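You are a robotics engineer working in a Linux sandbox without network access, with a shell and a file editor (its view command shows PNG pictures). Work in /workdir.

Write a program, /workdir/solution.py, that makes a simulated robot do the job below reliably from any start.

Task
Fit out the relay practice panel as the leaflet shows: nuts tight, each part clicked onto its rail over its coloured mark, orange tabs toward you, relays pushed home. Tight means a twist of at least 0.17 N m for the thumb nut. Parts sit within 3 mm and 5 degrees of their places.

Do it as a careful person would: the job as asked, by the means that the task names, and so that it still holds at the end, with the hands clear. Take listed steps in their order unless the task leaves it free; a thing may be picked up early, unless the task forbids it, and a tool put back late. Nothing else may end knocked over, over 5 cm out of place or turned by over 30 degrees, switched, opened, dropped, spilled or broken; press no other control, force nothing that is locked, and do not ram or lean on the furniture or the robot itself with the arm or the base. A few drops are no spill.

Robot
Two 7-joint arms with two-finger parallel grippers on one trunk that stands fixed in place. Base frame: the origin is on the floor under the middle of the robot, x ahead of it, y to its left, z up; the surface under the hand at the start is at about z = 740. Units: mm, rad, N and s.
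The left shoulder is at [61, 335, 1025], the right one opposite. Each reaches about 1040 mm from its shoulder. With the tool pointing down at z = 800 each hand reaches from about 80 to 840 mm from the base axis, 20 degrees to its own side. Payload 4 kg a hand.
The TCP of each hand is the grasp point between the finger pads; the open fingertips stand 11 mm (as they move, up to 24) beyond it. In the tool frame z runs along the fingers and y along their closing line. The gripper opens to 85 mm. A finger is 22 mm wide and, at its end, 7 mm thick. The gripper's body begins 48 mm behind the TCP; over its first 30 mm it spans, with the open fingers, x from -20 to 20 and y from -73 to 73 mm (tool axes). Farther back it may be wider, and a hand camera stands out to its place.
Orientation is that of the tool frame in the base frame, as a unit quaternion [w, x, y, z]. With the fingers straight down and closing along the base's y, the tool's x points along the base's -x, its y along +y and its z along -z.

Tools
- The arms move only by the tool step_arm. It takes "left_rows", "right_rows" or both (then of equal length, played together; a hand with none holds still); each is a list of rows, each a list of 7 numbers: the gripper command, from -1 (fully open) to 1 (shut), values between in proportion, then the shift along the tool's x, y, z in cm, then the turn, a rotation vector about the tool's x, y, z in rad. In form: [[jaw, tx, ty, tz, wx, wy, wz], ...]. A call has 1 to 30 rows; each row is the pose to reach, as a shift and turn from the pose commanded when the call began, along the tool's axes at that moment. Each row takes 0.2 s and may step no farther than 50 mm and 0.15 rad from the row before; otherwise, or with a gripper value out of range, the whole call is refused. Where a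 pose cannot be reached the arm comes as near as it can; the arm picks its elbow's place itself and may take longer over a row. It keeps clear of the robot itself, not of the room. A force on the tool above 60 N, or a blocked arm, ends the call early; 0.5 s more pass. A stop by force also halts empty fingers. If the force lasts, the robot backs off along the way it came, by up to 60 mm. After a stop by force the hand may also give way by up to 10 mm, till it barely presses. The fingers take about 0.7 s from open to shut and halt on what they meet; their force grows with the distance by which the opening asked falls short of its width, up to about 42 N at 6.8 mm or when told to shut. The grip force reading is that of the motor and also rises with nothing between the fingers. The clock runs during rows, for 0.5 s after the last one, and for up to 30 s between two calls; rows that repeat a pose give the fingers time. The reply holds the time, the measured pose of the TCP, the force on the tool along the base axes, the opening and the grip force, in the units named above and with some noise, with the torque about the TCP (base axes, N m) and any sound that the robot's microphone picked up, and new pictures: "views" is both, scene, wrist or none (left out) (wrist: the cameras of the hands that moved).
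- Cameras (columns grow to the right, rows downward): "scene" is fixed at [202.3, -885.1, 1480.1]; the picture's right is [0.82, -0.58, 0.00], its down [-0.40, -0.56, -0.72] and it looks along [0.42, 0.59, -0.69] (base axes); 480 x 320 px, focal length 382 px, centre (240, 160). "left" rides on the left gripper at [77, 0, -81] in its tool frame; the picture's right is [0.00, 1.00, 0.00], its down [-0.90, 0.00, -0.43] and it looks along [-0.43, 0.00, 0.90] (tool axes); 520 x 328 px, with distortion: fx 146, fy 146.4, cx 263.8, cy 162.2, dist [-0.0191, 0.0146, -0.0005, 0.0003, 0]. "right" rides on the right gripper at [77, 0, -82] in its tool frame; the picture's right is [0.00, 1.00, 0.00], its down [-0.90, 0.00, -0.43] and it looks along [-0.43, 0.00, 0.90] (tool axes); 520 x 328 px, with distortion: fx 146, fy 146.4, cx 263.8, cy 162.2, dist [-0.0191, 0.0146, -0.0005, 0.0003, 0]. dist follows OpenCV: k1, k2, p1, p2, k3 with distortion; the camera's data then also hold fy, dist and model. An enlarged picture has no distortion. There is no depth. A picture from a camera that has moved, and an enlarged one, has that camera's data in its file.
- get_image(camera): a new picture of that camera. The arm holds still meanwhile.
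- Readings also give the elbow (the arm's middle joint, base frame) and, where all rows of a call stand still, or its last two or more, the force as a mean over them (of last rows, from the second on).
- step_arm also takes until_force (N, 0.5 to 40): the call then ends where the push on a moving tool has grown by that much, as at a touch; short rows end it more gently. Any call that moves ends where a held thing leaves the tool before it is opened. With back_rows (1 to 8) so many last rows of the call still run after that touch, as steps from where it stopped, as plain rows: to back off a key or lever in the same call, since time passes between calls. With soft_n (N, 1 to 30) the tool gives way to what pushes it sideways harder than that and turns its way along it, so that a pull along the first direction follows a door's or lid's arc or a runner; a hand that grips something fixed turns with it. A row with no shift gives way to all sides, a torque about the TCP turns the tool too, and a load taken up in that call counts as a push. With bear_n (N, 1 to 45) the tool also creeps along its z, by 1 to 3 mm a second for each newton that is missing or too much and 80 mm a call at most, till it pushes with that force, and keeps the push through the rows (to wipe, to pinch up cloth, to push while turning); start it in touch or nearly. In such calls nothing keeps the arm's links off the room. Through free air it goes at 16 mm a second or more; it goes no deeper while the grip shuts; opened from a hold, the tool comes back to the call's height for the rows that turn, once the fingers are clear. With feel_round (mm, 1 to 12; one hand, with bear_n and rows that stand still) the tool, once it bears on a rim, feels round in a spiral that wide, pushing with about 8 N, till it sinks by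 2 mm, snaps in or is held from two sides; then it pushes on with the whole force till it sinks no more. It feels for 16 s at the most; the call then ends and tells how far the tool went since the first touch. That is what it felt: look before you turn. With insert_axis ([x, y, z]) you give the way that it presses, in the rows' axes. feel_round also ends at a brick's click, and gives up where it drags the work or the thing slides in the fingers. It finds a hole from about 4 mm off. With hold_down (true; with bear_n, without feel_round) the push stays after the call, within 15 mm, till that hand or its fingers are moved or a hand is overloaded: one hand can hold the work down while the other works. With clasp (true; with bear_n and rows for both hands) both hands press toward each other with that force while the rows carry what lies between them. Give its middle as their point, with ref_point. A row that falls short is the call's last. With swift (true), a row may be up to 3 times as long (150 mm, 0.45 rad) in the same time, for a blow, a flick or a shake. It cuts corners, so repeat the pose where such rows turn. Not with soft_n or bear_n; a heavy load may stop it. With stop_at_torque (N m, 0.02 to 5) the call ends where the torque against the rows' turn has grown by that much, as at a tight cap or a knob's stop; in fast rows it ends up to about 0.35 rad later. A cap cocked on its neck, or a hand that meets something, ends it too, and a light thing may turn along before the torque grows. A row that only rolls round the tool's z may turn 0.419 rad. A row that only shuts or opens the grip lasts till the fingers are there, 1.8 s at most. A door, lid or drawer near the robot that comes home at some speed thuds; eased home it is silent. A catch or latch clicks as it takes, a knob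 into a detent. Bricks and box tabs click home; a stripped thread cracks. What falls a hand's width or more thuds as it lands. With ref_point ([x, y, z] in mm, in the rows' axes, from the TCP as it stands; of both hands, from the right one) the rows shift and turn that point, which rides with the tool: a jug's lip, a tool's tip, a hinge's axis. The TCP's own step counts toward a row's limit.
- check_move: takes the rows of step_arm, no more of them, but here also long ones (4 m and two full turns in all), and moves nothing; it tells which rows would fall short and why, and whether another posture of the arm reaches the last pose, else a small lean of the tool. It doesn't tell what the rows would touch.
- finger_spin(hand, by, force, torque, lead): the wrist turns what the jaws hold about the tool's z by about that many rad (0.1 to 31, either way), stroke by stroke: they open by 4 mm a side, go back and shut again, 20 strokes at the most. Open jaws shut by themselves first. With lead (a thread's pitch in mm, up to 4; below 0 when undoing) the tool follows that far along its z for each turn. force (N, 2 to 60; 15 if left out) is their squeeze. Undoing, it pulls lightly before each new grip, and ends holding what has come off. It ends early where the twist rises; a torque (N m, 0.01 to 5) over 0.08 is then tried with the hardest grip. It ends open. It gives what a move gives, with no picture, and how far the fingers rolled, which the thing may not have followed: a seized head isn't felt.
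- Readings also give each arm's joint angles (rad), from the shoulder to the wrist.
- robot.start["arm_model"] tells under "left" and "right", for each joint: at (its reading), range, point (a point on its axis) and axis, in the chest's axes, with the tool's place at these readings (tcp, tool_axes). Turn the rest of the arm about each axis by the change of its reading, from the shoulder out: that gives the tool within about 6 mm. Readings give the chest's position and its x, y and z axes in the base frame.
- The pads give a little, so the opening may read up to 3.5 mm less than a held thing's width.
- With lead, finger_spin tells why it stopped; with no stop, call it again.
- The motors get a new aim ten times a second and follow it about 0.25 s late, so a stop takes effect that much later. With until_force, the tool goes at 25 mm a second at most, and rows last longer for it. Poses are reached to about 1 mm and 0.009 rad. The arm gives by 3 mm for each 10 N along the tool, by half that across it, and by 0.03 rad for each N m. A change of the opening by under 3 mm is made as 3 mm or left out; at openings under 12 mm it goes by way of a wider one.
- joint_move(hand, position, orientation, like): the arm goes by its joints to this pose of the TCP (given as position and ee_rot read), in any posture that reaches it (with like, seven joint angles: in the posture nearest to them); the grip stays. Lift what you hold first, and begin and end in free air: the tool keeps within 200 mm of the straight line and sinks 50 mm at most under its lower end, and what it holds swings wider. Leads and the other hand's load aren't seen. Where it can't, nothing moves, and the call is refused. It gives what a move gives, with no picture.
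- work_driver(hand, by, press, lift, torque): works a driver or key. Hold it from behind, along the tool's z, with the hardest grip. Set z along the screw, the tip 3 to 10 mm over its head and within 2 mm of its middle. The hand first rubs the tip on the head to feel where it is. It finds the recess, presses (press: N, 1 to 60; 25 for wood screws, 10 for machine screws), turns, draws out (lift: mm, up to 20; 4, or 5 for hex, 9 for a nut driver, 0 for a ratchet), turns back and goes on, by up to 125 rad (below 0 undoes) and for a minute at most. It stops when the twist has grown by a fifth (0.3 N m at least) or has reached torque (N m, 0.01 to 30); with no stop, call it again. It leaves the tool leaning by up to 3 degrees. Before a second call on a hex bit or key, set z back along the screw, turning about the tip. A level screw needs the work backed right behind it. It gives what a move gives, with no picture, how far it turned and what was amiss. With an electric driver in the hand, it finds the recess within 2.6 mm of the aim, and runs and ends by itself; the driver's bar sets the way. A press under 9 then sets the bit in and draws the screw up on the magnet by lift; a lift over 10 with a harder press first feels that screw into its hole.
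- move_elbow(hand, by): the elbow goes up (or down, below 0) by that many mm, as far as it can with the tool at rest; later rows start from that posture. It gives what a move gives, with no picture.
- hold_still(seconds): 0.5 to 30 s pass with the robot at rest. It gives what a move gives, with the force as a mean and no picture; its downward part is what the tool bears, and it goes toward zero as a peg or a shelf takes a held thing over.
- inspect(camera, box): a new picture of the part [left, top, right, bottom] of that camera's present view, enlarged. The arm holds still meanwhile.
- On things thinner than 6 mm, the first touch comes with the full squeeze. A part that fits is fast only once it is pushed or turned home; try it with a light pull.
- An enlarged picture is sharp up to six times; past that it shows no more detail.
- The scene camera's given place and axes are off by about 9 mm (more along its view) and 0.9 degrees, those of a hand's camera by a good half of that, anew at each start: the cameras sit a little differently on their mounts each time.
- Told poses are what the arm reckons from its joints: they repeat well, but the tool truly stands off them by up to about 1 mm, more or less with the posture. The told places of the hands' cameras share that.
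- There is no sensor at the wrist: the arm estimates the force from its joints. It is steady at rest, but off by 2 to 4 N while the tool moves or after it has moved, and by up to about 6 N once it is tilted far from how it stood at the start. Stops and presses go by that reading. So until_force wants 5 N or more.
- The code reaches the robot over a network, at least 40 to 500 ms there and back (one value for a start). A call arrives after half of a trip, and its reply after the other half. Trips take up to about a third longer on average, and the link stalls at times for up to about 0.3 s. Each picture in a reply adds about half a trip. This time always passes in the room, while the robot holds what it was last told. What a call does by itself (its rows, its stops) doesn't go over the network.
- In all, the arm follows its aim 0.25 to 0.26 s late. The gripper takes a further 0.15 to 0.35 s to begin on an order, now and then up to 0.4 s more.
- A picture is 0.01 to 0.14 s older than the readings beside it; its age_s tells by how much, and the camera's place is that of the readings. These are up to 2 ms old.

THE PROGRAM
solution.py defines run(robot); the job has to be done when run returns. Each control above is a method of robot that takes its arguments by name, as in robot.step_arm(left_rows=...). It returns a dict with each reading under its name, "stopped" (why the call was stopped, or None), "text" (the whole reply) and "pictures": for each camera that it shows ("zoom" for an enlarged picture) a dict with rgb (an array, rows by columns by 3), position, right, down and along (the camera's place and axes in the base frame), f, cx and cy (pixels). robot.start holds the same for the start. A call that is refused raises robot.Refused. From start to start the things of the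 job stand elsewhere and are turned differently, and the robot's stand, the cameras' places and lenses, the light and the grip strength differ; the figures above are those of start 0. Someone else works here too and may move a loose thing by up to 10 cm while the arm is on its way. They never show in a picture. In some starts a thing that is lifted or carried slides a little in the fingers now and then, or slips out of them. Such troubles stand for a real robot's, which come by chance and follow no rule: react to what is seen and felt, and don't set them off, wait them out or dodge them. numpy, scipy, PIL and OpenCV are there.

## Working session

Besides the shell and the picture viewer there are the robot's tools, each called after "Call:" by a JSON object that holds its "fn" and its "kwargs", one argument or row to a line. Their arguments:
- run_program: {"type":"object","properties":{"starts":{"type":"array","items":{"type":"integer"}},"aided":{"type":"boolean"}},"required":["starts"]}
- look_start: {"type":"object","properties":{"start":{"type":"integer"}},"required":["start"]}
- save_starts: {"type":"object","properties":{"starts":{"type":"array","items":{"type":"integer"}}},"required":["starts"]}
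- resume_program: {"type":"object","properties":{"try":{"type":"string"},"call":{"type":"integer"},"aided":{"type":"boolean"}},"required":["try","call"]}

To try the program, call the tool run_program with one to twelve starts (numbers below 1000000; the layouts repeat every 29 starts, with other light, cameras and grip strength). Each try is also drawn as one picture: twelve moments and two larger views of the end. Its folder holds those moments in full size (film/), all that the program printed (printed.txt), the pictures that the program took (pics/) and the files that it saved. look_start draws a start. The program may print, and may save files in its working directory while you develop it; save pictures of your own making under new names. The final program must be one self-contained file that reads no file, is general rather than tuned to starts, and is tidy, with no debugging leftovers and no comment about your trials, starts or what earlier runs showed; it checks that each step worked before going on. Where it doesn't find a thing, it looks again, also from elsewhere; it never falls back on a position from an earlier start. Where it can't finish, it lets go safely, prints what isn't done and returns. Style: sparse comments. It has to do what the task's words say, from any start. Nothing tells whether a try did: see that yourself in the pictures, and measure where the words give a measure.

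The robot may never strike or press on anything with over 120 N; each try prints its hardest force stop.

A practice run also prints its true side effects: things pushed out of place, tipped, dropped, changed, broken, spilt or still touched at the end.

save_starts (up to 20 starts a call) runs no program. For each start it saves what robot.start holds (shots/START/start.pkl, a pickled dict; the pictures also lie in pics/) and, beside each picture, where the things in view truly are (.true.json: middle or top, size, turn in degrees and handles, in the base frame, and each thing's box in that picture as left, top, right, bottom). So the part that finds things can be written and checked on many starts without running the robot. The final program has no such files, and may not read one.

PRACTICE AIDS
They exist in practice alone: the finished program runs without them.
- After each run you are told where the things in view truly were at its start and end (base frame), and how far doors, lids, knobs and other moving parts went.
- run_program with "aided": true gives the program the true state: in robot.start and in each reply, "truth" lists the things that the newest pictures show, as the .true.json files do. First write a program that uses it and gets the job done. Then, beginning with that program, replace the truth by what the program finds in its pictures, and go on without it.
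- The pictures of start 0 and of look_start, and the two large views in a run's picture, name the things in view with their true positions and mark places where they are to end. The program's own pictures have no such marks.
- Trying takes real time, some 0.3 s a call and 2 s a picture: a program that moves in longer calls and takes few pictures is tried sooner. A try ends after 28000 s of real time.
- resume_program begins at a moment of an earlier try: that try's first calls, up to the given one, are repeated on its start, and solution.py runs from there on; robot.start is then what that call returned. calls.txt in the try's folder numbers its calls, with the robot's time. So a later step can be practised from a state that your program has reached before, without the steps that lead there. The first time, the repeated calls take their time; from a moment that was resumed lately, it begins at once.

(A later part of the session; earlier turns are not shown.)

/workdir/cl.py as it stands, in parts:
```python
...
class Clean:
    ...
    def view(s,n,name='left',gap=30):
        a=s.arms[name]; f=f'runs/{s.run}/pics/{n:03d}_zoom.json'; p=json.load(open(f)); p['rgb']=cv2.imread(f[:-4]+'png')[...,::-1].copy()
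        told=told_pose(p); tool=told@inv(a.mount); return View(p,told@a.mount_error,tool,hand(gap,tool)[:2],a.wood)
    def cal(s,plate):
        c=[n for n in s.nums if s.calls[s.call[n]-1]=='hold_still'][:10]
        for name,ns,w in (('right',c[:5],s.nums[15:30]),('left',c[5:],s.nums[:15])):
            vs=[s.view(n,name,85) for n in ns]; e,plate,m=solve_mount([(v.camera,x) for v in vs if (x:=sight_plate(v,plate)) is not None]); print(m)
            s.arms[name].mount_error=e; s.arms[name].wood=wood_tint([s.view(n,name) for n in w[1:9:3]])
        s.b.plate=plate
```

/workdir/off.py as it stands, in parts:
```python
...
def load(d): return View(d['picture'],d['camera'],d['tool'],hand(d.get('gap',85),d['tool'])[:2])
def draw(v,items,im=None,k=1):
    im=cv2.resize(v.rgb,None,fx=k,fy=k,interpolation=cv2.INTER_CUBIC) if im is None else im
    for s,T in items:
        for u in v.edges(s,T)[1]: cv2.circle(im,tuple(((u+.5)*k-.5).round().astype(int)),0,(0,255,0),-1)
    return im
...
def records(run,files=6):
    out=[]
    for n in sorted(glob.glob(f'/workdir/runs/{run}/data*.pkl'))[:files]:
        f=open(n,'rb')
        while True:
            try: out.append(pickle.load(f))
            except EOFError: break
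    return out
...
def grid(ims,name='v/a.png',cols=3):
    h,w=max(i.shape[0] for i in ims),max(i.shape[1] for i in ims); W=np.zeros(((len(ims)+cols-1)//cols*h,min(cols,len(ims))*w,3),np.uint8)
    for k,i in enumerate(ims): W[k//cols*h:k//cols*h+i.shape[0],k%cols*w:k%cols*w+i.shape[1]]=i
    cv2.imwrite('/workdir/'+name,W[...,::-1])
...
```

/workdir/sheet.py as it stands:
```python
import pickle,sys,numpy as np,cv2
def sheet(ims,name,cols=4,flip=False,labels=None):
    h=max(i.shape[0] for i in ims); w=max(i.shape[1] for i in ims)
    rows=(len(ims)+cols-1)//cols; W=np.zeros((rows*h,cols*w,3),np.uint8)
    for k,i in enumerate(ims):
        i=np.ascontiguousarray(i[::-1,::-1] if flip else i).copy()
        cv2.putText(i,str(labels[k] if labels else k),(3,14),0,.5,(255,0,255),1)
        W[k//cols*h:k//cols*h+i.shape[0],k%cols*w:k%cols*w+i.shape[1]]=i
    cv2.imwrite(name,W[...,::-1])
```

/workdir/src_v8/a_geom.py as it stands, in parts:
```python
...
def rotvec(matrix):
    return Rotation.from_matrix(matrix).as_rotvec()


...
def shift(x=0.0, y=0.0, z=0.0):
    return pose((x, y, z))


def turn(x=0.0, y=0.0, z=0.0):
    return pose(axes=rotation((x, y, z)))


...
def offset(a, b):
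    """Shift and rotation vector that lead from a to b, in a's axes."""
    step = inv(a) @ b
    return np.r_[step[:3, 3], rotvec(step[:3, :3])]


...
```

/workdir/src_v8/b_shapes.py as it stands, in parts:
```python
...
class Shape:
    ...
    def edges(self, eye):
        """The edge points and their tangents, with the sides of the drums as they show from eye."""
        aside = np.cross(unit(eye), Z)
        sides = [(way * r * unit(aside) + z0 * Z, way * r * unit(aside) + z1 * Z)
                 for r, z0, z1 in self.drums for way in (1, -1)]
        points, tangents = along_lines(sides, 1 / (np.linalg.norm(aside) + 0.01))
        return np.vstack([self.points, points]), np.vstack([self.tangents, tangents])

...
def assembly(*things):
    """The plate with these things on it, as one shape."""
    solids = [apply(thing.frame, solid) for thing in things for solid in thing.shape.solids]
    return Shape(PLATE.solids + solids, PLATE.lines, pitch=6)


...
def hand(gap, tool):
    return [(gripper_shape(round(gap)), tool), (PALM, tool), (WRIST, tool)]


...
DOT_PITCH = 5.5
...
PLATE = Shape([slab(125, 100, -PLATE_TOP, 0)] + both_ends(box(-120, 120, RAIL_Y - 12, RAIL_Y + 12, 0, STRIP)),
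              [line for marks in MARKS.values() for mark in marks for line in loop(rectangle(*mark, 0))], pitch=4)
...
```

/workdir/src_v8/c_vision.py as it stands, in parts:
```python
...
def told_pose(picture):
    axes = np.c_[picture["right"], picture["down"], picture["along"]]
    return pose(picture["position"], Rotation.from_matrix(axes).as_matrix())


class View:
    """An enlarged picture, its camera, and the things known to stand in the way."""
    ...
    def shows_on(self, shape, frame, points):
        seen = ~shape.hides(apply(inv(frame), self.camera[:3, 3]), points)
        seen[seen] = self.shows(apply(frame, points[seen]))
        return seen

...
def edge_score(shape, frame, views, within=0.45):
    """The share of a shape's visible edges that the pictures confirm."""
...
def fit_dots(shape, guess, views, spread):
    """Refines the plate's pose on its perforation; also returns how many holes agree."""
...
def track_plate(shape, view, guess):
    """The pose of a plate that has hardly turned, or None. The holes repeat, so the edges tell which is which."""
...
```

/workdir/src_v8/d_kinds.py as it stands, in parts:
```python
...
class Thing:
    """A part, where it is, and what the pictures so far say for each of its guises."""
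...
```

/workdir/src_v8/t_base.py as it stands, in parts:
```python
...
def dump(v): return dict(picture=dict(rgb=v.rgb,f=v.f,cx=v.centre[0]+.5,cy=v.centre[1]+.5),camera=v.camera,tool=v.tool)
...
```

```bash
cd /workdir; cp solution_v8_clean.py.bak solution.py; cat src/c_vision.py
```

```text
# ---------------------------------------------------------------- pictures

def sample(image, pixels):
    pixels = np.asarray(pixels, np.float32)
    grid = pixels if pixels.ndim == 3 else pixels[None]
    values = cv2.remap(image, grid, None, cv2.INTER_LINEAR)
    return values if pixels.ndim == 3 else values[0]


def gradients(image):
    smooth = cv2.GaussianBlur(image.astype(np.float32), (0, 0), 0.7)
    return [cv2.Sobel(smooth, cv2.CV_32F, 1 - k, k, scale=1 / 8) for k in (0, 1)]


def tint(rgb):
    """Log red over green, log blue over green, and log green."""
    red, green, blue = np.moveaxis(np.log(np.asarray(rgb, np.float32) + 8), -1, 0)
    return np.stack([red - green, blue - green, green], -1)


def exposed_alike(old, new):
    """Two pictures of one scene, brought to the same brightness and clipped at the same level."""
    gain = np.median(((new + 1.0) / (old + 1.0))[(np.maximum(old, new) < 245).all(2)], axis=0)
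    return [np.minimum(rgb, 250 * np.minimum(gain, 1)) for rgb in (old * gain, new)]


def told_pose(picture):
    axes = np.c_[picture["right"], picture["down"], picture["along"]]
    return pose(picture["position"], Rotation.from_matrix(axes).as_matrix())


class View:
    """An enlarged picture, its camera, and the things known to stand in the way."""

    def __init__(self, picture, camera, tool, blockers, wood=0.0):
        self.rgb = picture["rgb"]
        self.f = picture["f"]
        self.centre = np.array([picture["cx"], picture["cy"]]) - 0.5
        self.size = np.array(self.rgb.shape[1::-1])
        self.camera, self.tool, self.blockers = camera, tool, list(blockers)
        self.wood = wood

    @functools.lru_cache(6)
    def gradients(self):
        return gradients(self.rgb)

    def odd(self):
        """Where the picture shows something other than bare wood."""
        tints = tint(cv2.GaussianBlur(self.rgb, (0, 0), 1.2)) - self.wood
        slope = np.hypot(*(cv2.Sobel(tints[..., 2], -1, 1 - k, k, scale=1 / 8) for k in (0, 1)))
        slope *= min(2.0, self.scale(self.ground(self.size / 2, TABLE)))
        around = cv2.resize(tint(cv2.medianBlur(self.rgb[::8, ::8].copy(), 25)), self.rgb.shape[1::-1]) - self.wood
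        pale = ((tints - around) @ np.float32([(-1, 1, 0.6), (-1, 1, 0)]).T > (0.2, 0.09)).all(2)
        odd = (np.hypot(1.3 * tints[..., 0], tints[..., 1]) > 0.17) | (slope > 0.07) | pale
        return cv2.morphologyEx(odd.astype(np.uint8), cv2.MORPH_CLOSE, np.ones((5, 5)))

    def colour(self, mask):
        """The tint within a mask, against that of the table."""
        bare = self.rgb[::4, ::4][self.odd[::4, ::4] == 0]
        table = np.median(tint(bare), axis=0) if len(bare) > 300 else self.wood
        return np.median(tint(self.rgb[mask > 0]), axis=0) - table if mask.any() else np.zeros(3)

    def carried(self, step):
        """This picture, after the camera and all that it showed have moved by step."""
        view = copy.copy(self)
        view.camera, view.tool = step @ self.camera, step @ self.tool
        view.blockers = [(shape, step @ frame) for shape, frame in self.blockers]
        return view

    def project(self, points):
        local = apply(inv(self.camera), points)
        return self.f * local[..., :2] / np.maximum(local[..., 2:], 1) + self.centre

    def ground(self, pixels, z):
        flat = (np.asarray(pixels, float) - self.centre) / self.f
        rays = flat @ self.camera[:3, :2].T + self.camera[:3, 2]
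        return self.camera[:3, 3] + rays * (z - self.camera[2, 3]) / np.minimum(rays[..., 2:], -1e-3)

    def flatten(self, points, z):
        """Where points appear on the level z."""
        eye = self.camera[:3, 3]
        return (eye + (points - eye) * (z - eye[2]) / (points[..., 2:] - eye[2]))[..., :2]

    def covers(self, pixels):
        return ((pixels > 2) & (pixels < self.size - 3)).all(axis=-1)

    def scale(self, point):
        """Pixels for each mm at that point."""
        return self.f / max(apply(inv(self.camera), point)[2], 20)

    def shows(self, points):
        seen = self.covers(self.project(points))
        for shape, frame in self.blockers:
            back = inv(frame)
            seen[seen] = ~shape.hides(apply(back, self.camera[:3, 3]), apply(back, points[seen]), grow=0.5)
        return seen

    def shows_on(self, shape, frame, points):
        seen = ~shape.hides(apply(inv(frame), self.camera[:3, 3]), points)
        seen[seen] = self.shows(apply(frame, points[seen]))
        return seen

    def edges(self, shape, frame):
        """The visible edge points of a shape: place, pixel and normal in the picture."""
        points, tangents = shape.edges(apply(inv(frame), self.camera[:3, 3]))
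        seen = self.shows_on(shape, frame, points)
        places = apply(frame, points[seen])
        pixels = self.project(places)
        run = unit(self.project(apply(frame, (points + tangents)[seen])) - pixels)
        return places, pixels, run[:, ::-1] * (1, -1)

    def nearest_edges(self, pixels, normals, reach):
        """Distance along each normal to the likeliest edge, and its weight."""
        steps = np.arange(-np.ceil(reach) - 1, np.ceil(reach) + 2)
        probes = pixels[:, None] + steps[:, None] * normals[:, None]
        gx, gy = (sample(g, probes) for g in self.gradients())
        nx, ny = normals[:, 0, None, None], normals[:, 1, None, None]
        across = np.linalg.norm(gx * nx + gy * ny, axis=2)
        sharp = np.maximum(across - 1.5 * np.linalg.norm(gx * ny - gy * nx, axis=2), 0)[:, 1:-1]
        left, mid, right = across[:, :-2], across[:, 1:-1], across[:, 2:]
        weight = ((mid >= left) & (mid > right)) * sharp ** 2 / (sharp ** 2 + 25)
        where = steps[1:-1] + 0.5 * (left - right) / np.minimum(left + right - 2 * mid, -1e-6)
        best = np.argmax(weight * sharp ** 0.2 * np.exp(-(steps[1:-1] / reach) ** 2), axis=1)
        rows = np.arange(len(pixels))
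        return np.clip(where[rows, best], steps[0], steps[-1]), weight[rows, best]

    def outline(self, shape, frame):
        mask = np.zeros(self.rgb.shape[:2], np.uint8)
        for solid in shape.solids:
            corners = apply(frame, solid)
            depths = apply(inv(self.camera), corners)[:, 2] - 5
            cuts = [(a * far - b * near) / (far - near) for a, near in zip(corners, depths) if near <= 0
                    for b, far in zip(corners, depths) if far > 0]
            if depths.max() > 0:
                corners = np.vstack([corners[depths > 0], *cuts])
                cv2.fillConvexPoly(mask, cv2.convexHull(self.project(corners).round().astype(np.int32)), 1)
        return mask


def edge_score(shape, frame, views, within=0.45):
    """The share of a shape's visible edges that the pictures confirm."""
    votes = []
    for view in views:
        _, pixels, normals = view.edges(shape, frame)
        if len(pixels):
            slack = max(1.0, within * view.scale(frame[:3, 3]))
            miss, weight = view.nearest_edges(pixels, normals, slack)
            votes.extend(weight * np.exp(-(miss / slack) ** 4))
    return np.sum(votes) / max(len(votes), 25)


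ON_TABLE = (20, 20, 0.01, 1e-4, 1e-4, 0.5)
NEAR_LEVEL = (20, 20, 1, 0.003, 0.003, 0.2)
FREE = (20, 20, 20, 0.2, 0.2, 0.2)


def best_of(scored):
    return max(scored, key=lambda item: item[1])


def fit(shape, guess, views, spread=ON_TABLE, axes=np.eye(3), reach=3.0):
    """Moves a shape onto the edges in the pictures. spread: how freely it shifts and turns in axes."""
    pivot = pose(apply(guess, shape.middle), axes)
    frame, total = guess, np.zeros(6)
    prior = np.diag(1 / np.square(spread))
    for span in np.geomspace(reach, 0.4, 7):
        rows, misses, weights, limits = [], [], [], []
        for view in views:
            places, pixels, normals = view.edges(shape, frame)
            if len(places) < 5:
                continue
            limit = max(1.5, span * view.scale(pivot[:3, 3]))
            miss, weight = view.nearest_edges(pixels, normals, limit)
            push = np.stack([((view.project(places + 0.1 * a) - pixels) * normals).sum(1) * 10 for a in axes.T], 1)
            rows.append(np.c_[push, np.cross(apply(inv(pivot), places), push)])
            misses.append(miss)
            weights.append(weight)
            limits.append(np.full(len(miss), limit))
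        if not rows:
            return guess, 0.0
        rows, misses, weights, limits = map(np.concatenate, (rows, misses, weights, limits))
        step = np.zeros(6)
        for soft in (1.0, 0.5, 0.35, 0.35):
            weighted = rows.T * weights / (1 + ((misses - rows @ step) / (soft * limits)) ** 2) ** 2
            step = np.linalg.solve(weighted @ rows + prior, weighted @ misses - prior @ total)
        total += step
        frame = pivot @ nudge(total) @ inv(pivot) @ guess
    return frame, edge_score(shape, frame, views)


def fit_in_hand(shape, guess, view):
    """The pose of a part between the pads, where it may have slid. One picture tells small changes of depth poorly."""
    axes, middle = view.tool[:3, :3], apply(guess, shape.middle)
    ray = unit(middle - view.camera[:3, 3])
    roll = 0.2 if shape is RAIL else 1e-4

    def refit(frame):
        for reach in (1.8, 0.8):
            frame, score = fit(shape, frame, [view], (20, 20, 20, 1e-4, 0.2, roll), axes, reach)
        return frame, score

    if shape is RAIL:
        guess = guess @ shift(x=max((0, -25, 25), key=lambda x: refit(guess @ shift(x=x))[1] - 0.04 * bool(x)))
    best, score = refit(guess)
    if score < 0.72:
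        trials = [pose(middle + aside * np.cross(ray, axes[:, 1]) + depth * ray, rotation(pitch * axes[:, 1]))
                  @ pose(-middle) @ guess
                  for aside in range(-10, 11, 2) for depth in (-7, 0, 7) for pitch in (-0.16, -0.08, 0, 0.08, 0.16)]
        trials.sort(key=lambda frame: -edge_score(shape, frame, [view], 1.0))
        slid, slid_score = best_of(map(refit, trials[:5]))
        if slid_score > score + 0.04:
            best, score = slid, slid_score
    kept, kept_score = fit(shape, guess, [view], (20, 20, 0.003, 1e-4, 1e-4, roll), axes, 1.5)
    deeper = (apply(best, shape.middle) - apply(kept, shape.middle)) @ ray
    unsure = shape is CLEAR_RELAY and abs(deeper) < 4 and score < kept_score + 0.2
    return (kept, kept_score) if unsure or score < kept_score + 0.04 else (best, score)


def edge_field(view, middle, half, cell):
    """Edges seen from above on a grid round middle, as vectors at twice the angle of their normal."""
    steps = (np.arange(4 * half + 2) - 2 * half - 0.5) * cell / 2
    pixels = view.project(middle + np.dstack(np.broadcast_arrays(steps[None], steps[:, None], 0)))
    gx, gy = gradients(sample(view.rgb, pixels))
    field = np.dstack([(gx * gx - gy * gy).sum(2), 2 * (gx * gy).sum(2)])
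    field /= np.linalg.norm(field, axis=2, keepdims=True) + 50
    field *= cv2.erode(view.covers(pixels).astype(np.uint8), np.ones((5, 5)))[..., None]
    return cv2.resize(cv2.GaussianBlur(field, (0, 0), 1.6), (2 * half + 1,) * 2, interpolation=cv2.INTER_AREA)


def match(shape, frames, view, radius, keep=3, finest=1.0):
    """Slides each trial pose level by up to radius; returns those that lie best on the edges."""
    middle = apply(frames[0], shape.middle)
    middle[2] = (middle[2] + 2 * apply(frames[0], shape.corners)[:, 2].max()) / 3
    cell = np.clip(shape.radius / 28, finest, 2.7)
    slide, half = int(radius / cell) + 1, int(1.4 * shape.radius / cell) + 3
    field = np.moveaxis(edge_field(view, middle, half + slide, cell), 2, 0).copy()
    windows = np.lib.stride_tricks.sliding_window_view(field, (2 * slide + 1,) * 2, axis=(1, 2))
    step = 1 + len(shape.points) // 300
    points, tangents = (np.vstack(both)[::step] for both in zip((shape.points, shape.tangents), shape.grain))
    found = []
    for frame in frames:
        seen = ~shape.hides(apply(inv(frame), view.camera[:3, 3]), points)
        flat = view.flatten(apply(frame, points[seen]), middle[2])
        run = unit(view.flatten(apply(frame, (points + tangents)[seen]), middle[2]) - flat)
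        u, v = np.clip(((flat - middle[:2]) / cell + half).round().astype(int), 0, 2 * half).T
        once = np.unique(u * 1000 + v, return_index=True)[1]
        template = np.array([run[:, 1] ** 2 - run[:, 0] ** 2, -2 * run[:, 0] * run[:, 1]], np.float32)
        _, score, _, place = cv2.minMaxLoc(np.tensordot(template[:, once], windows[:, v[once], u[once]]))
        found.append((score / (len(once) + 1), shift(*(np.array(place) - slide) * cell) @ frame))
    best = []
    for _, frame in sorted(found, key=lambda item: -item[0]):
        if len(best) < keep and all(apart(frame, other)[1] > 0.3 or apart(frame, other)[0] > 12 for other in best):
            best.append(frame)
    return best


def all_headings(shape, rest, place, level, count=0):
    """A shape that rests as given on a level, with its middle over place, turned every way."""
    middle = apply(rest, shape.middle)
    lying = shift(-middle[0], -middle[1], -apply(rest, shape.corners)[:, 2].min()) @ rest
    count = count or 4 * int(min(20, shape.radius / 3))
    return [shift(place[0], place[1], level) @ turn(z=2 * PI * k / count) @ lying for k in range(count)]


def fit_dots(shape, guess, views, spread):
    """Refines the plate's pose on its perforation; also returns how many holes agree."""
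    seen = []
    for view in views:
        scale = view.scale(view.ground(view.size / 2, guess[2, 3]))
        size = 2 * int(1.5 * scale) + 3
        dark = cv2.morphologyEx(view.rgb.astype(np.float32).mean(2), cv2.MORPH_BLACKHAT, np.ones((size, size)))
        dark = cv2.GaussianBlur(dark, (0, 0), max(1.0, 0.55 * scale))
        v, u = np.array(np.nonzero(((dark == cv2.dilate(dark, np.ones((5, 5)))) & (dark > 12))[1:-1, 1:-1])) + 1
        peaks = np.c_[u, v].astype(float)
        for axis, (a, b) in enumerate(((dark[v, u - 1], dark[v, u + 1]), (dark[v - 1, u], dark[v + 1, u]))):
            peaks[:, axis] += 0.5 * (a - b) / np.minimum(a + b - 2 * dark[v, u], -1e-6)
        dots = DOTS[~shape.hides(apply(inv(guess), view.camera[:3, 3]), DOTS + (0, 0, 0.1))]
        dots = dots[view.shows(apply(guess, dots))]
        if len(peaks) and len(dots):
            seen.append((view, scale, dots, cKDTree(peaks)))
    six, count = np.zeros(6), 0
    for limit in (1.6, 0.7, 0.3):
        pairs = []
        for view, scale, dots, tree in seen:
            gap, index = tree.query(view.project(apply(guess @ nudge(six), dots)))
            pairs.append((view, dots[gap < limit * scale], tree.data[index[gap < limit * scale]]))
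        count = sum(len(dots) for _, dots, _ in pairs)
        if count < 12:
            return guess, 0

        def misses(x):
            off = [(view.project(apply(guess @ nudge(x), dots)) - peaks).ravel() for view, dots, peaks in pairs]
            off = np.concatenate(off)
            return np.r_[off / (1 + (off / 0.5) ** 2) ** 0.25, 0.3 * x / spread]

        six = least_squares(misses, six, x_scale=[1, 1, 1, 0.01, 0.01, 0.01]).x
    return guess @ nudge(six), count


def search_plate(shape, view, places, radius):
    trials = [frame @ way for place in places for way in (np.eye(4), turn(z=PI))
              for frame in match(shape, all_headings(PLATE, np.eye(4), place, TABLE), view, radius, keep=2)]
    trials.sort(key=lambda frame: -edge_score(shape, frame, [view], 3))
    return best_of(fit(shape, frame, [view], (20, 20, 5, 0.01, 0.01, 0.2), reach=5) for frame in trials[:4])


def sight_plate(view, guess):
    """The bare plate's pose as one uncalibrated picture shows it, or None."""
    trials = [guess @ turn(z=a) @ shift(z=z) for a in (-0.03, 0, 0.03) for z in (-8, 0, 8)]
    frame, _ = fit(PLATE, match(PLATE, trials, view, 25)[0], [view], FREE, reach=4)
    frame, holes = fit_dots(PLATE, frame, [view], FREE)
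    return frame if holes > 150 and edge_score(PLATE, frame, [view], 0.8) > 0.4 else None


def track_plate(shape, view, guess):
    """The pose of a plate that has hardly turned, or None. The holes repeat, so the edges tell which is which."""
    seen = view.shows_on(shape, guess, shape.points)
    edges = copy.copy(PLATE)
    edges.points, edges.tangents = shape.points[seen], shape.tangents[seen]
    by_edges = best_of(fit(edges, trial, [view], reach=5) for trial in [guess] + match(edges, [guess], view, 110))[0]
    trials = [guess, by_edges] if apart(guess, by_edges)[0] < 7 else [by_edges]
    frame, holes = best_of(fit_dots(shape, trial, [view], NEAR_LEVEL) for trial in trials)
    if holes > 60:
        trials = [frame @ shift(x * DOT_PITCH, y * DOT_PITCH) for x in (0, -1, 1) for y in (0, -1, 1)]
    else:
        trials = [fit(edges, trial, [view], NEAR_LEVEL, reach=1.5)[0] for trial in trials]
    frame, score = best_of((trial, edge_score(edges, trial, [view], 0.8)) for trial in trials)
    return frame if score > (0.28 if holes > 60 else 0.42) else None


def solve_mount(sightings):
    """The error of a camera's mount and the plate's pose, from (told camera pose, plate pose as seen)."""
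    first = sightings[0][1]

    def misses(x):
        plate = first @ nudge(x[6:])
        return np.concatenate([offset(plate, camera @ nudge(x[:6]) @ inv(camera) @ seen) * (1, 1, 1, 200, 200, 200)
                               for camera, seen in sightings]
                              + [x[:6] * (0.015, 0.015, 0.015, 8, 8, 8), [1.3 * (plate[2, 3] - TABLE - PLATE_TOP)]])

    result = least_squares(misses, np.zeros(12), loss="soft_l1", f_scale=0.3)
    return nudge(result.x[:6]), first @ nudge(result.x[6:]), abs(result.fun[:-7]).max()
```

```bash
cd /workdir && export OMP_NUM_THREADS=1 && python3 - <<'E'
from off import *
import os
for k in (90,136):
    d=[d for t,d in records(f'037_start{k}') if t=='bench'][0]; os.makedirs(f'shots/{k}',exist_ok=True); pickle.dump(d['start'],open(f'shots/{k}/start.pkl','wb'))
E
cat > p1.py <<'E'
from cl import *
c=Clean('036_start90'); c.cal(shift(505,-6,760)@turn(z=np.radians(-94))); P=c.b.plate; print(P[:3,3],rotvec(P[:3,:3]),c.arms['left'].mount_error[:3,3])
fitted=[Thing(s.kind,s.seat) for s in STEPS[:3]]
ims=[]
for n in (258,263,270,273,283,292):
    v=c.view(n,gap=23 if n<265 else 32); sh=assembly(*fitted[:2 if n<265 else 3])
    x=track_plate(sh,v,P); print(n,offset(P,x))
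    seen=v.shows_on(sh,P,sh.points); e=copy.copy(PLATE); e.points,e.tangents=sh.points[seen],sh.tangents[seen]
    f,h=fit_dots(sh,P,[v],NEAR_LEVEL); print(h,offset(P,f)); print(np.array([[edge_score(e,f@shift(i*DOT_PITCH,j*DOT_PITCH),[v],.8) for i in (-1,0,1)] for j in (-1,0,1)]))
    if n in(270,273): ims+=[draw(v,[(e,f)],k=1.6),draw(v,[(e,x)],k=1.6)]
grid(ims,cols=2)
E
python3 p1.py; sed -n 1,219p src/b_shapes.py | grep -n -A14 "^PLATE\b\|def assembly\|^RAIL\b\|^MARKS" | cut -c1-130
```

```text
0.39778879588596455
0.34079709573630335
[503.47  -5.56 759.96] [ 0.    0.   -1.64] [-1.03  3.52  5.4 ]
258 [0.06 0.58 0.   0.   0.   0.  ]
243 [0.06 0.58 0.   0.   0.   0.  ]
[[0.12 0.17 0.15]
 [0.27 0.38 0.32]
 [0.26 0.35 0.31]]
263 [ 0.54  0.46 -0.05  0.   -0.    0.  ]
163 [ 0.54  0.46 -0.05  0.   -0.    0.  ]
[[0.16 0.18 0.11]
 [0.29 0.37 0.25]
 [0.29 0.36 0.25]]
270 [ 0.25  0.54 -0.27  0.    0.    0.  ]
311 [ 0.25  0.54 -0.27  0.    0.    0.  ]
[[0.12 0.17 0.16]
 [0.3  0.4  0.34]
 [0.29 0.36 0.31]]
273 [ 0.04  5.99 -0.17  0.    0.    0.  ]
307 [ 0.05  0.49 -0.17  0.    0.    0.  ]
[[0.12 0.18 0.11]
 [0.28 0.37 0.28]
 [0.3  0.38 0.3 ]]
283 [ 0.42  6.1  -0.12  0.    0.    0.  ]
290 [ 0.43  0.6  -0.12  0.    0.    0.  ]
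[[0.13 0.18 0.12]
 [0.28 0.37 0.27]
 [0.31 0.38 0.31]]
292 [ 0.15  6.03  0.08  0.   -0.    0.  ]
296 [ 0.16  0.53  0.07  0.   -0.    0.  ]
[[0.13 0.18 0.12]
 [0.26 0.35 0.26]
 [0.29 0.38 0.3 ]]
90:def assembly(*things):
91-    """The plate with these things on it, as one shape."""
92-    solids = [apply(thing.frame, solid) for thing in things for solid in thing.shape.solids]
93-    return Shape(PLATE.solids + solids, PLATE.lines, pitch=6)
94-
95-
96-def clashes(shape, frame, others):
97-    """Whether a shape cuts into one of the others, or takes the very place of one about as large."""
98-    return clearance(shape, frame, others) < -5 or any(
99-        np.linalg.norm(apply(frame, shape.middle) - apply(other_frame, other.middle)) < 8
100-        for other, other_frame in others if 0.8 < other.radius / shape.radius < 1.25)
101-
102-
103-def room(bodies, obstacles):
104-    return min(clearance(*body, obstacles) for body in bodies)
--
177:MARKS = {
178-    "circuit breaker": [(-70, RAIL_Y, 9, 40)],
179-    "earth bar": [(66, RAIL_Y, 8, 33)],
180-    "red block": [(-19.6, RAIL_Y, 6, 33)],
181-    "grey block": [(-6.5, RAIL_Y, 6, 33), (6.5, RAIL_Y, 6, 33)],
182-    "blue block": [(19.6, RAIL_Y, 6, 33)],
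183-    "narrow black base": [(-68, -RAIL_Y, 11.5, 37)],
184-    "blue base": [(-25, -RAIL_Y, 11.5, 37)],
185-    "wide black base": [(21, -RAIL_Y, 15, 37)],
186-    "grey base": [(68, -RAIL_Y, 15, 37)],
187-}
188-STUDS = list(itertools.product((-STUD_X, STUD_X), (RAIL_Y, -RAIL_Y)))
189-DOT_PITCH = 5.5
190-DOTS = np.array([(i, j, 0) for i in range(-21, 22) for j in range(-16, 17)]) * DOT_PITCH
191-
192:PLATE = Shape([slab(125, 100, -PLATE_TOP, 0)] + both_ends(box(-120, 120, RAIL_Y - 12, RAIL_Y + 12, 0, STRIP)),
193-              [line for marks in MARKS.values() for mark in marks for line in loop(rectangle(*mark, 0))], pitch=4)
194-STUD = Shape([slab(3, 3, 0, STUD_TOP)])
195-SLOT = [(x + 6.5 * np.sign(x), y, 0) for x, y, _ in apply(turn(z=PI / 10 + 0.01), ring(2.5, 0, n=10))]
196:RAIL = Shape([slab(118, 13.5, 0, 1)] + both_ends(box(-118, 118, 12.5, 13.5, 1, 6.5))
197-             + both_ends(box(-118, 118, 12.5, 17.5, 6.5, 7.5)),
198-             [line for z in (0, 1) for x in (-STUD_X, STUD_X) for line in loop(ring(4, z, x))]
199-             + [line for z in (0, 1) for x in range(-75, 76, 25) for line in loop(apply(shift(x, 0, z), SLOT))],
200-             pitch=5)
201-NUT = Shape([cylinder(6.8, 0, 10), cylinder(11.4, 8.4, 18)], loop(ring(3.3, 18, n=16)) + loop(ring(4.1, 0, n=16)),
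202-            drums=[(6.9, 1.5, 7), (11.7, 10, 16.5)])
203-BREAKER = Shape(feet(8.75, 40) + [slab(8.75, 40, FOOT, 49.6), slab(8.75, 22.3, 49.6, 67.8),
204-                                  box(-5.8, 5.8, -15.6, -8.2, 67.8, 76.5)],
205-                loop(rectangle(0, 15, 7.5, 3.2, 67.8)) + screws(4.5, 49.6, [0], 31))
206-EARTH_BAR = Shape(feet(7.9, 28.2) + [slab(7.9, 28.2, FOOT, 25.3), slab(4.5, 25.9, 25.3, 35.7)],
207-                  [line for y in (4.35, 13.05, 21.75) for line in screws(3.6, 35.7, [0], y)])
208-BLOCK = Shape(feet(6, 25) + [prism(6, [(s * y, z) for s in (-1, 1) for y, z in ((25, FOOT), (25, 33.8), (17, 45.9))])])
209-NARROW_BASE = base_shape(11.25)
210-WIDE_BASE = base_shape(14.6, screws(2.9, 26.8, (-10.5, -3.5, 3.5, 10.5), 20.5) + screws(2.9, 16.8, (-7, 0, 7), 31.5))
```

View /workdir/v/a.png

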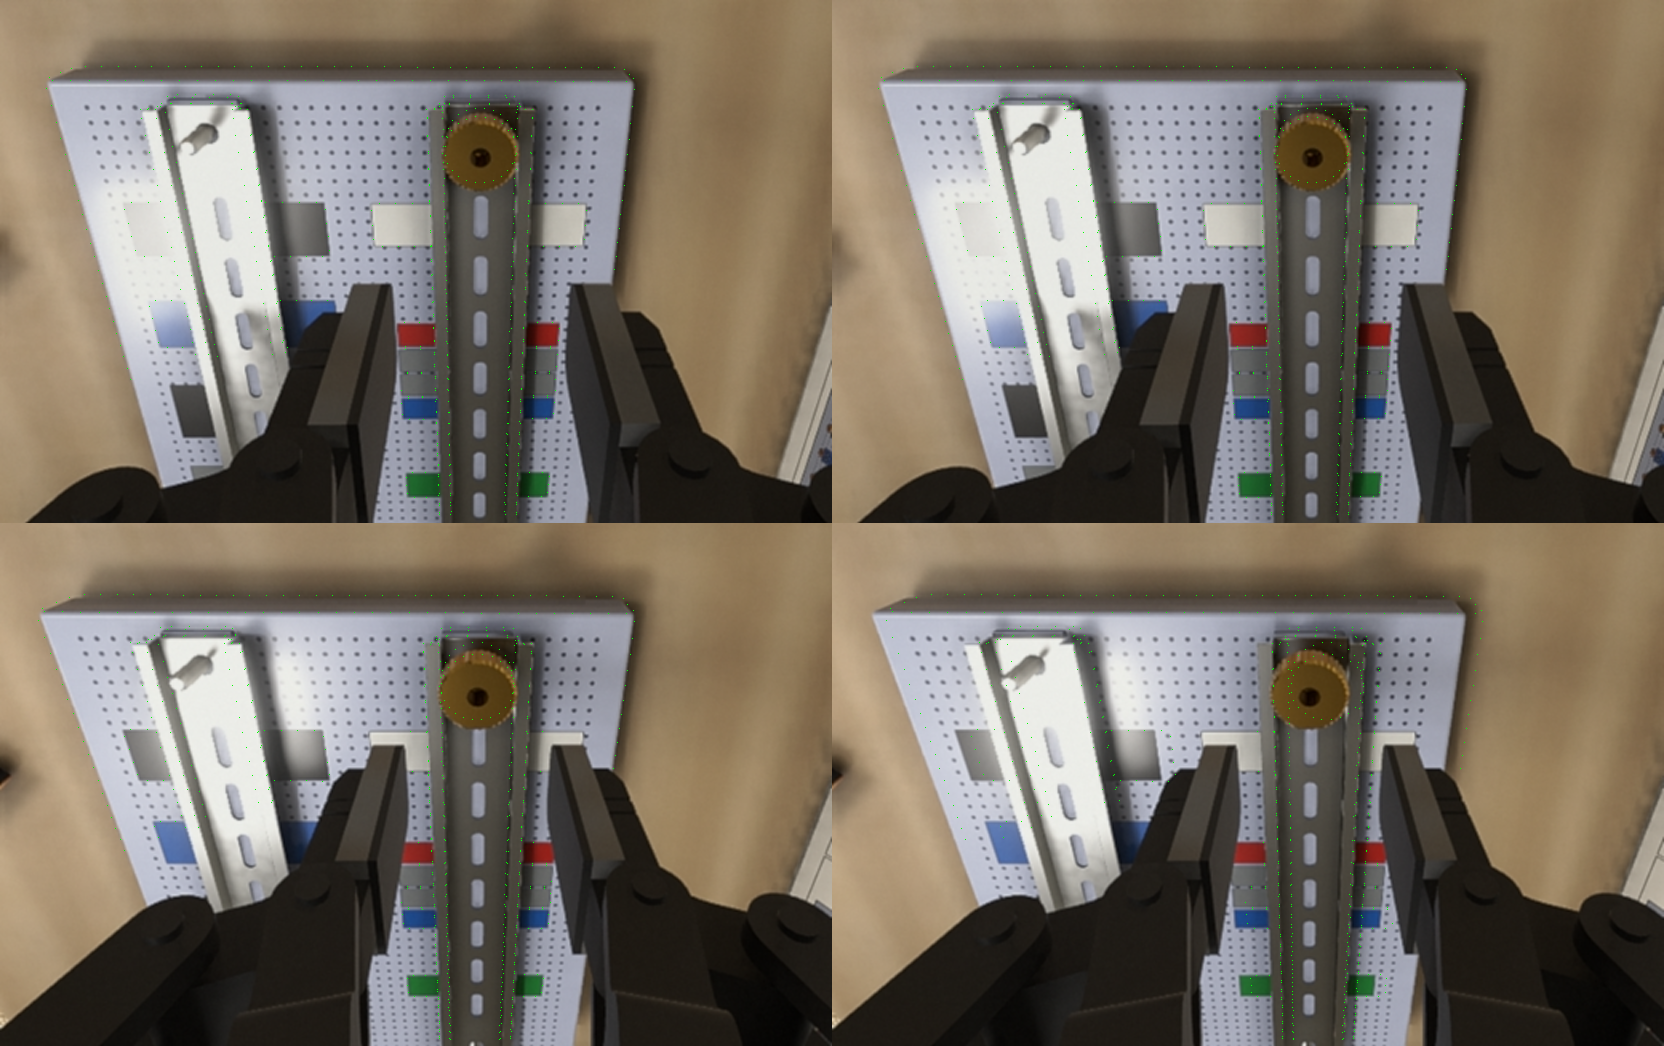

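```bash
cd /workdir && export OMP_NUM_THREADS=1 && sed -n 1,95p src/b_shapes.py && cat > p2.py <<'E'
from off import *
import os
def views_of(run):
    R=records(run,20); B=[d for t,d in R if t=='bench']; H={d['views'][0]['n']:d for t,d in R if t=='held'}
    class Rb: start=B[0]['start']
    arms=[Arm(Rb,'left'),Arm(Rb,'right')]
    calls=[l.split()[-1] for l in open(f'runs/{run}/calls.txt') if l[0].isdigit()]
    nums=sorted(int(os.path.basename(f).split('_')[0]) for f in glob.glob(f'runs/{run}/pics/*_zoom.png'))
    num=dict(zip([i+1 for i,c in enumerate(calls) if c=='inspect'],nums))
    seat=None; out=[]; name=None
    for l in open(f'runs/{run}/log.txt'):
        w=l.split()
        if len(w)<3 or not w[0].isdigit(): continue
        n=int(w[0])
        if w[2]=='seat': seat=True; name=w[3]; wid=float(w[-1][1:])
        elif w[2] in('pick','hand_over','=====','set_aside'): seat=None
        elif w[2]=='spin': pass
        if seat and (w[2]=='held' and n in H or w[2]=='SEATED') and n-1 in num:
            f=f'runs/{run}/pics/{num[n-1]:03d}_zoom.json'
            b=[d for d in B if d['calls']<n][-1]; k=name=='right'; a=arms[k]
            p=json.load(open(f)); told=told_pose(p); tool=told@inv(a.mount)
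            gap=H[n]['views'][0]['gap'] if w[2]=='held' else wid+9
            fitted=list(b['fitted']); held=[]
            if w[2]=='held': held=[(H[n]['shape'],H[n]['frame'])]
            else:
                nb=[d for d in B if d['calls']>=n]
                if not nb: continue
                fitted=nb[0]['fitted']
            out.append(dict(run=run,f=f,camera=told@b['arms'][k][0],tool=tool,gap=gap,held=held,fitted=fitted,plate=b['plate'],n=n))
    return out
if __name__=='__main__':
    D=[]
    for r in sorted(glob.glob('runs/02[478]_start*')):
        try: D+=views_of(os.path.basename(r))
        except Exception as e: print(r,e)
    pickle.dump(D,open('v/plateviews.pkl','wb')); print(len(D))
E
python3 p2.py
```

```text
# ---------------------------------------------------------------- shapes

def hull_planes(corners):
    return np.unique(ConvexHull(corners).equations.round(5), axis=0)


def hull_edges(corners):
    hull = ConvexHull(corners)
    for face, neighbours in enumerate(hull.neighbors):
        for k, other in enumerate(neighbours):
            if other > face and hull.equations[face, :3] @ hull.equations[other, :3] < 0.94:
                yield corners[np.delete(hull.simplices[face], k)]


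def loop(points):
    points = np.array(points, float)
    return list(zip(points, np.roll(points, -1, axis=0)))


def along_lines(lines, pitch):
    """Points spread along line segments, with their tangents."""
    points, tangents = [np.zeros((0, 3))], [np.zeros((0, 3))]
    for a, b in np.array(lines, float):
        n = max(1, round(np.linalg.norm(b - a) / pitch))
        points.append(a + np.outer((np.arange(n) + 0.5) / n, b - a))
        tangents.append(np.tile(unit(b - a), (n, 1)))
    return np.vstack(points), np.vstack(tangents)


class Shape:
    """Convex solids with points on their edges and on further lines. drums: radius and span of what is round in z."""

    def __init__(self, solids, lines=(), pitch=2.0, drums=()):
        planes = [hull_planes(solid) for solid in solids]
        self.planes = np.vstack(planes)
        self.firsts = np.cumsum([0] + [len(p) for p in planes[:-1]])
        self.solids, self.lines, self.drums = solids, list(lines), drums
        self.corners = np.vstack(solids)
        self.middle = (self.corners.min(0) + self.corners.max(0)) / 2
        self.radius = np.linalg.norm(self.corners - self.middle, axis=1).max()
        points, tangents = along_lines([e for solid in solids for e in hull_edges(solid)], pitch)
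        u = unit(np.cross(tangents, (0.31, 0.53, 0.79)))
        v = np.cross(tangents, u)
        filled = np.mean([self.distance(points + a * u + b * v) < 0 for a, b, _ in ring(0.3, 0, n=36)], axis=0)
        crease = (abs(filled - 0.5) > 0.04) & (filled < 0.95)
        drawn, drawn_tangents = along_lines(lines, pitch)
        self.points = np.vstack([points[crease], drawn])
        self.tangents = np.vstack([tangents[crease], drawn_tangents])
        self.skin = np.vstack([self.corners, points[::2]])
        self.grain = along_lines([line for r, z0, z1 in drums
                                  for line in zip(*(ring(r, z, n=round(2 * r)) for z in (z0, z1)))], pitch)

    def edges(self, eye):
        """The edge points and their tangents, with the sides of the drums as they show from eye."""
        aside = np.cross(unit(eye), Z)
        sides = [(way * r * unit(aside) + z0 * Z, way * r * unit(aside) + z1 * Z)
                 for r, z0, z1 in self.drums for way in (1, -1)]
        points, tangents = along_lines(sides, 1 / (np.linalg.norm(aside) + 0.01))
        return np.vstack([self.points, points]), np.vstack([self.tangents, tangents])

    def distance(self, points):
        """A lower bound of the distance to the surface; negative inside."""
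        heights = points @ self.planes[:, :3].T + self.planes[:, 3]
        return np.maximum.reduceat(heights, self.firsts, axis=1).min(axis=1)

    def hides(self, eye, points, grow=-0.15):
        near = points @ self.planes[:, :3].T + self.planes[:, 3] - grow
        far = self.planes[:, :3] @ eye + self.planes[:, 3] - grow
        cross = near / (near - far + 1e-9)
        enter = np.where(near > 0, np.where(far > 0, 2, cross), 0)
        leave = np.where((near <= 0) & (far > 0), cross, 1)
        return (np.maximum.reduceat(enter, self.firsts, axis=1)
                < np.minimum.reduceat(leave, self.firsts, axis=1)).any(axis=1)


def clearance(shape, frame, others):
    """The least distance between a shape and a list of (shape, pose), counted up to 30 mm."""
    least = 30.0
    for other, other_frame in others:
        relative = inv(frame) @ other_frame
        if shape.distance(apply(relative, other.middle[None]))[0] < other.radius + least:
            least = min(least, shape.distance(apply(relative, other.skin)).min(),
                        other.distance(apply(inv(relative), shape.skin)).min())
    return least


@functools.lru_cache(1)
def assembly(*things):
    """The plate with these things on it, as one shape."""
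    solids = [apply(thing.frame, solid) for thing in things for solid in thing.shape.solids]
    return Shape(PLATE.solids + solids, PLATE.lines, pitch=6)


1589
```

```bash
cd /workdir && export OMP_NUM_THREADS=1 && cat > p3.py <<'E'
from cl import *
D=pickle.load(open('v/plateviews.pkl','rb')); part=int(sys.argv[1]); D=D[part*800:(part+1)*800]
@functools.lru_cache(2)
def asm(key): return assembly(*[Thing(KINDS[n],f) for n,f in CUR])
def votes(v,pts,tan,fr):
    e=copy.copy(PLATE); e.points,e.tangents=pts,tan
    if len(pts)==0: return 0,0
    n=len(v.edges(e,fr)[0]); return edge_score(e,fr,[v],.8)*max(n,25),n
def study(v,sh,P):
    x=track_plate(sh,v,P)
    if x is None: x=P; lost=True
    else: lost=False
    f,h=fit_dots(sh,x,[v],NEAR_LEVEL)
    if h<=60: f=x
    seen=v.shows_on(sh,f,sh.points); p,t=sh.points[seen],sh.tangents[seen]
    railish=(abs(abs(p[:,1])-RAIL_Y)<17.6)&(p[:,2]<STRIP+7.6)&(abs(p[:,0])<121)
    sets=[railish,~railish&(p[:,2]<.01),~railish&(p[:,2]>=.01)]
    return dict(lost=lost,h=h,off=offset(P,f),S=np.array([[votes(v,p[m],t[m],f@shift(i*DOT_PITCH,j*DOT_PITCH)) for m in sets] for i in (0,-1,1) for j in (0,-1,1)]))
out=[]
for d in D:
    CUR=d['fitted']; sh=asm((d['run'],len(CUR)))
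    p=json.load(open(d['f'])); p['rgb']=cv2.imread(d['f'][:-4]+'png')[...,::-1].copy()
    v=View(p,d['camera'],d['tool'],hand(d['gap'],d['tool'])[:2]+[(globals()[n],f) for n,f in d['held']])
    out.append(dict(study(v,sh,d['plate']),f=d['f'],k=len(CUR)))
if part:
    c=Clean('036_start90'); c.cal(shift(505,-6,760)@turn(z=np.radians(-94))); fitted=[Thing(s.kind,s.seat) for s in STEPS[:3]]
    for n in (258,263,270,273,283,292): out.append(dict(study(c.view(n,gap=32),assembly(*fitted),c.b.plate),f='S90 %d'%n,k=3))
pickle.dump(out,open(f'v/alias{part}.pkl','wb'))
E
time (python3 p3.py 0 & python3 p3.py 1; wait)
cat > p4.py <<'E'
import pickle,numpy as np
np.set_printoptions(precision=2,suppress=True,linewidth=200)
O=pickle.load(open('v/alias0.pkl','rb'))+pickle.load(open('v/alias1.pkl','rb'))
print(len(O),'lost',sum(o['lost'] for o in O),'few holes',sum(o['h']<=60 for o in O))
O=[o for o in O if not o['lost']]
S=np.array([o['S'] for o in O]); K=np.array([o['k'] for o in O])
def sc(w): return (S[...,0]@w)/np.maximum(S[...,1]@w,25)
ref=(sc(np.array([0,1,1]))+sc(np.array([0,1,0]))).argmax(1)
print([(o['f'],r) for o,r in zip(O,ref) if r])
for w in ((1,1,1),(0,1,1),(0,1,0),(0,1,.3),(.2,1,.2)):
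    s=sc(np.array(w)); t=s[np.arange(len(s)),ref]; s[np.arange(len(s)),ref]=0; m=t-s.max(1)
    print(w,'margin',np.percentile(m,(0,.3,1,5,50)),'true',np.percentile(t,(0,1,5,50)),'alias',np.percentile(s.max(1),(50,95,100)),[O[i]['f'][5:-10]+' k%d'%O[i]['k'] for i in m.argsort()[:2]])
E
python3 p4.py
```

```text
0.39778879588596455
0.34079709573630335
1595 lost 43 few holes 44
[('runs/027_start53/pics/408_zoom.json', np.int64(6)), ('S90 273', np.int64(1)), ('S90 283', np.int64(1)), ('S90 292', np.int64(1))]
(1, 1, 1) margin [-0.06  0.02  0.07  0.11  0.2 ] true [0.34 0.44 0.51 0.62] alias [0.41 0.54 0.65] ['027_start53/pics/408 k4', ' k3']
(0, 1, 1) margin [0.02 0.07 0.11 0.21 0.34] true [0.24 0.41 0.51 0.65] alias [0.31 0.4  0.5 ] ['028_start56/pics/414 k4', '027_start53/pics/408 k4']
(0, 1, 0) margin [-0.02  0.05  0.09  0.15  0.3 ] true [0.26 0.39 0.49 0.69] alias [0.37 0.47 0.55] ['028_start67/pics/513 k3', '027_start51/pics/424 k5']
(0, 1, 0.3) margin [0.02 0.07 0.11 0.2  0.33] true [0.25 0.41 0.52 0.67] alias [0.34 0.42 0.52] ['028_start67/pics/513 k3', '027_start53/pics/408 k4']
(0.2, 1, 0.2) margin [-0.01  0.06  0.1   0.17  0.28] true [0.33 0.43 0.51 0.65] alias [0.38 0.46 0.53] ['027_start53/pics/408 k4', '028_start67/pics/513 k3']
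real	3m22.727s
user	6m25.436s
sys	0m9.395s
```

```bash
cd /workdir && export OMP_NUM_THREADS=1 && cat >> p4.py <<'E'
import cv2
from sheet import sheet
s=sc(np.array((0,1,1))); t=s[np.arange(len(s)),ref].copy(); s[np.arange(len(s)),ref]=0; m=t-s.max(1)
print('S90',t[-6:],m[-6:]); ims=[];lab=[]
for i in [i for i in m.argsort() if O[i]['f'][0]=='r'][:9]:
    print(O[i]['f'],O[i]['k'],O[i]['h'],O[i]['off'],t[i].round(2),m[i].round(2),s[i].argmax(),S[i,0,:,1]); ims.append(cv2.imread(O[i]['f'][:-4]+'png')[...,::-1])
L=[o for o in pickle.load(open('v/alias0.pkl','rb'))+pickle.load(open('v/alias1.pkl','rb')) if o['lost']]
print([(o['f'][5:-10].replace('/pics',''),o['k']) for o in L])
sheet(ims,'v/a.png',cols=3,flip=True)
E
python3 p4.py | tail -11
```

```text
S90 [0.35 0.37 0.46 0.42 0.41 0.4 ] [0.05 0.07 0.12 0.12 0.13 0.11]
runs/028_start56/pics/414_zoom.json 4 188 [-0.76 -1.09  0.36 -0.    0.    0.  ] 0.29 0.02 3 [428. 144.  12.]
runs/027_start53/pics/408_zoom.json 4 198 [-0.4  -0.55  0.23 -0.    0.   -0.02] 0.24 0.03 0 [438. 138.  12.]
runs/027_start51/pics/424_zoom.json 5 0 [-0.69  0.06  2.15  0.    0.    0.01] 0.29 0.06 1 [320. 196.  36.]
runs/028_start67/pics/513_zoom.json 3 141 [-0.28 -0.08 -0.1   0.   -0.   -0.  ] 0.33 0.07 4 [281. 122.  36.]
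runs/028_start31/pics/399_zoom.json 4 195 [ 0.31  0.59 -0.11  0.    0.   -0.  ] 0.39 0.09 2 [402. 141.  12.]
runs/027_start52/pics/287_zoom.json 2 172 [-0.19  0.01 -0.24 -0.   -0.   -0.  ] 0.39 0.09 2 [406. 137.   0.]
runs/028_start57/pics/408_zoom.json 4 151 [-0.82 -0.25 -0.07  0.    0.   -0.01] 0.4 0.09 2 [294. 125.   0.]
runs/028_start45/pics/275_zoom.json 2 191 [-0.09 -0.22  0.18 -0.    0.   -0.  ] 0.45 0.1 2 [421. 144.   0.]
runs/027_start53/pics/418_zoom.json 5 324 [-0.4  -0.6   0.36 -0.    0.   -0.02] 0.32 0.1 3 [453. 187.  36.]
[('027_start40/259', 2), ('027_start40/264', 2), ('027_start40/271', 3), ('027_start40/274', 3), ('027_start40/284', 3), ('027_start40/294', 3), ('027_start40/304', 3), ('027_start40/485', 6), ('027_start40/496', 6), ('027_start40/506', 6), ('027_start40/515', 6), ('027_start42/264', 2), ('027_start42/268', 2), ('027_start42/275', 3), ('027_start42/279', 3), ('027_start42/290', 3), ('027_start42/300', 3), ('027_start42/310', 3), ('027_start42/494', 6), ('027_start42/504', 6), ('027_start42/513', 6), ('027_start44/284', 2), ('027_start44/289', 2), ('027_start44/296', 3), ('027_start44/299', 3), ('027_start44/309', 3), ('027_start44/319', 3), ('027_start44/329', 3), ('027_start51/413', 5), ('027_start51/434', 5), ('027_start51/443', 5), ('027_start52/502', 6), ('027_start52/513', 6), ('027_start52/523', 6), ('027_start52/532', 6), ('028_start43/324', 3), ('028_start78/289', 2), ('028_start78/294', 2), ('028_start78/301', 3), ('028_start78/305', 3), ('028_start78/317', 3), ('028_start78/327', 3), ('028_start78/337', 3)]
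```

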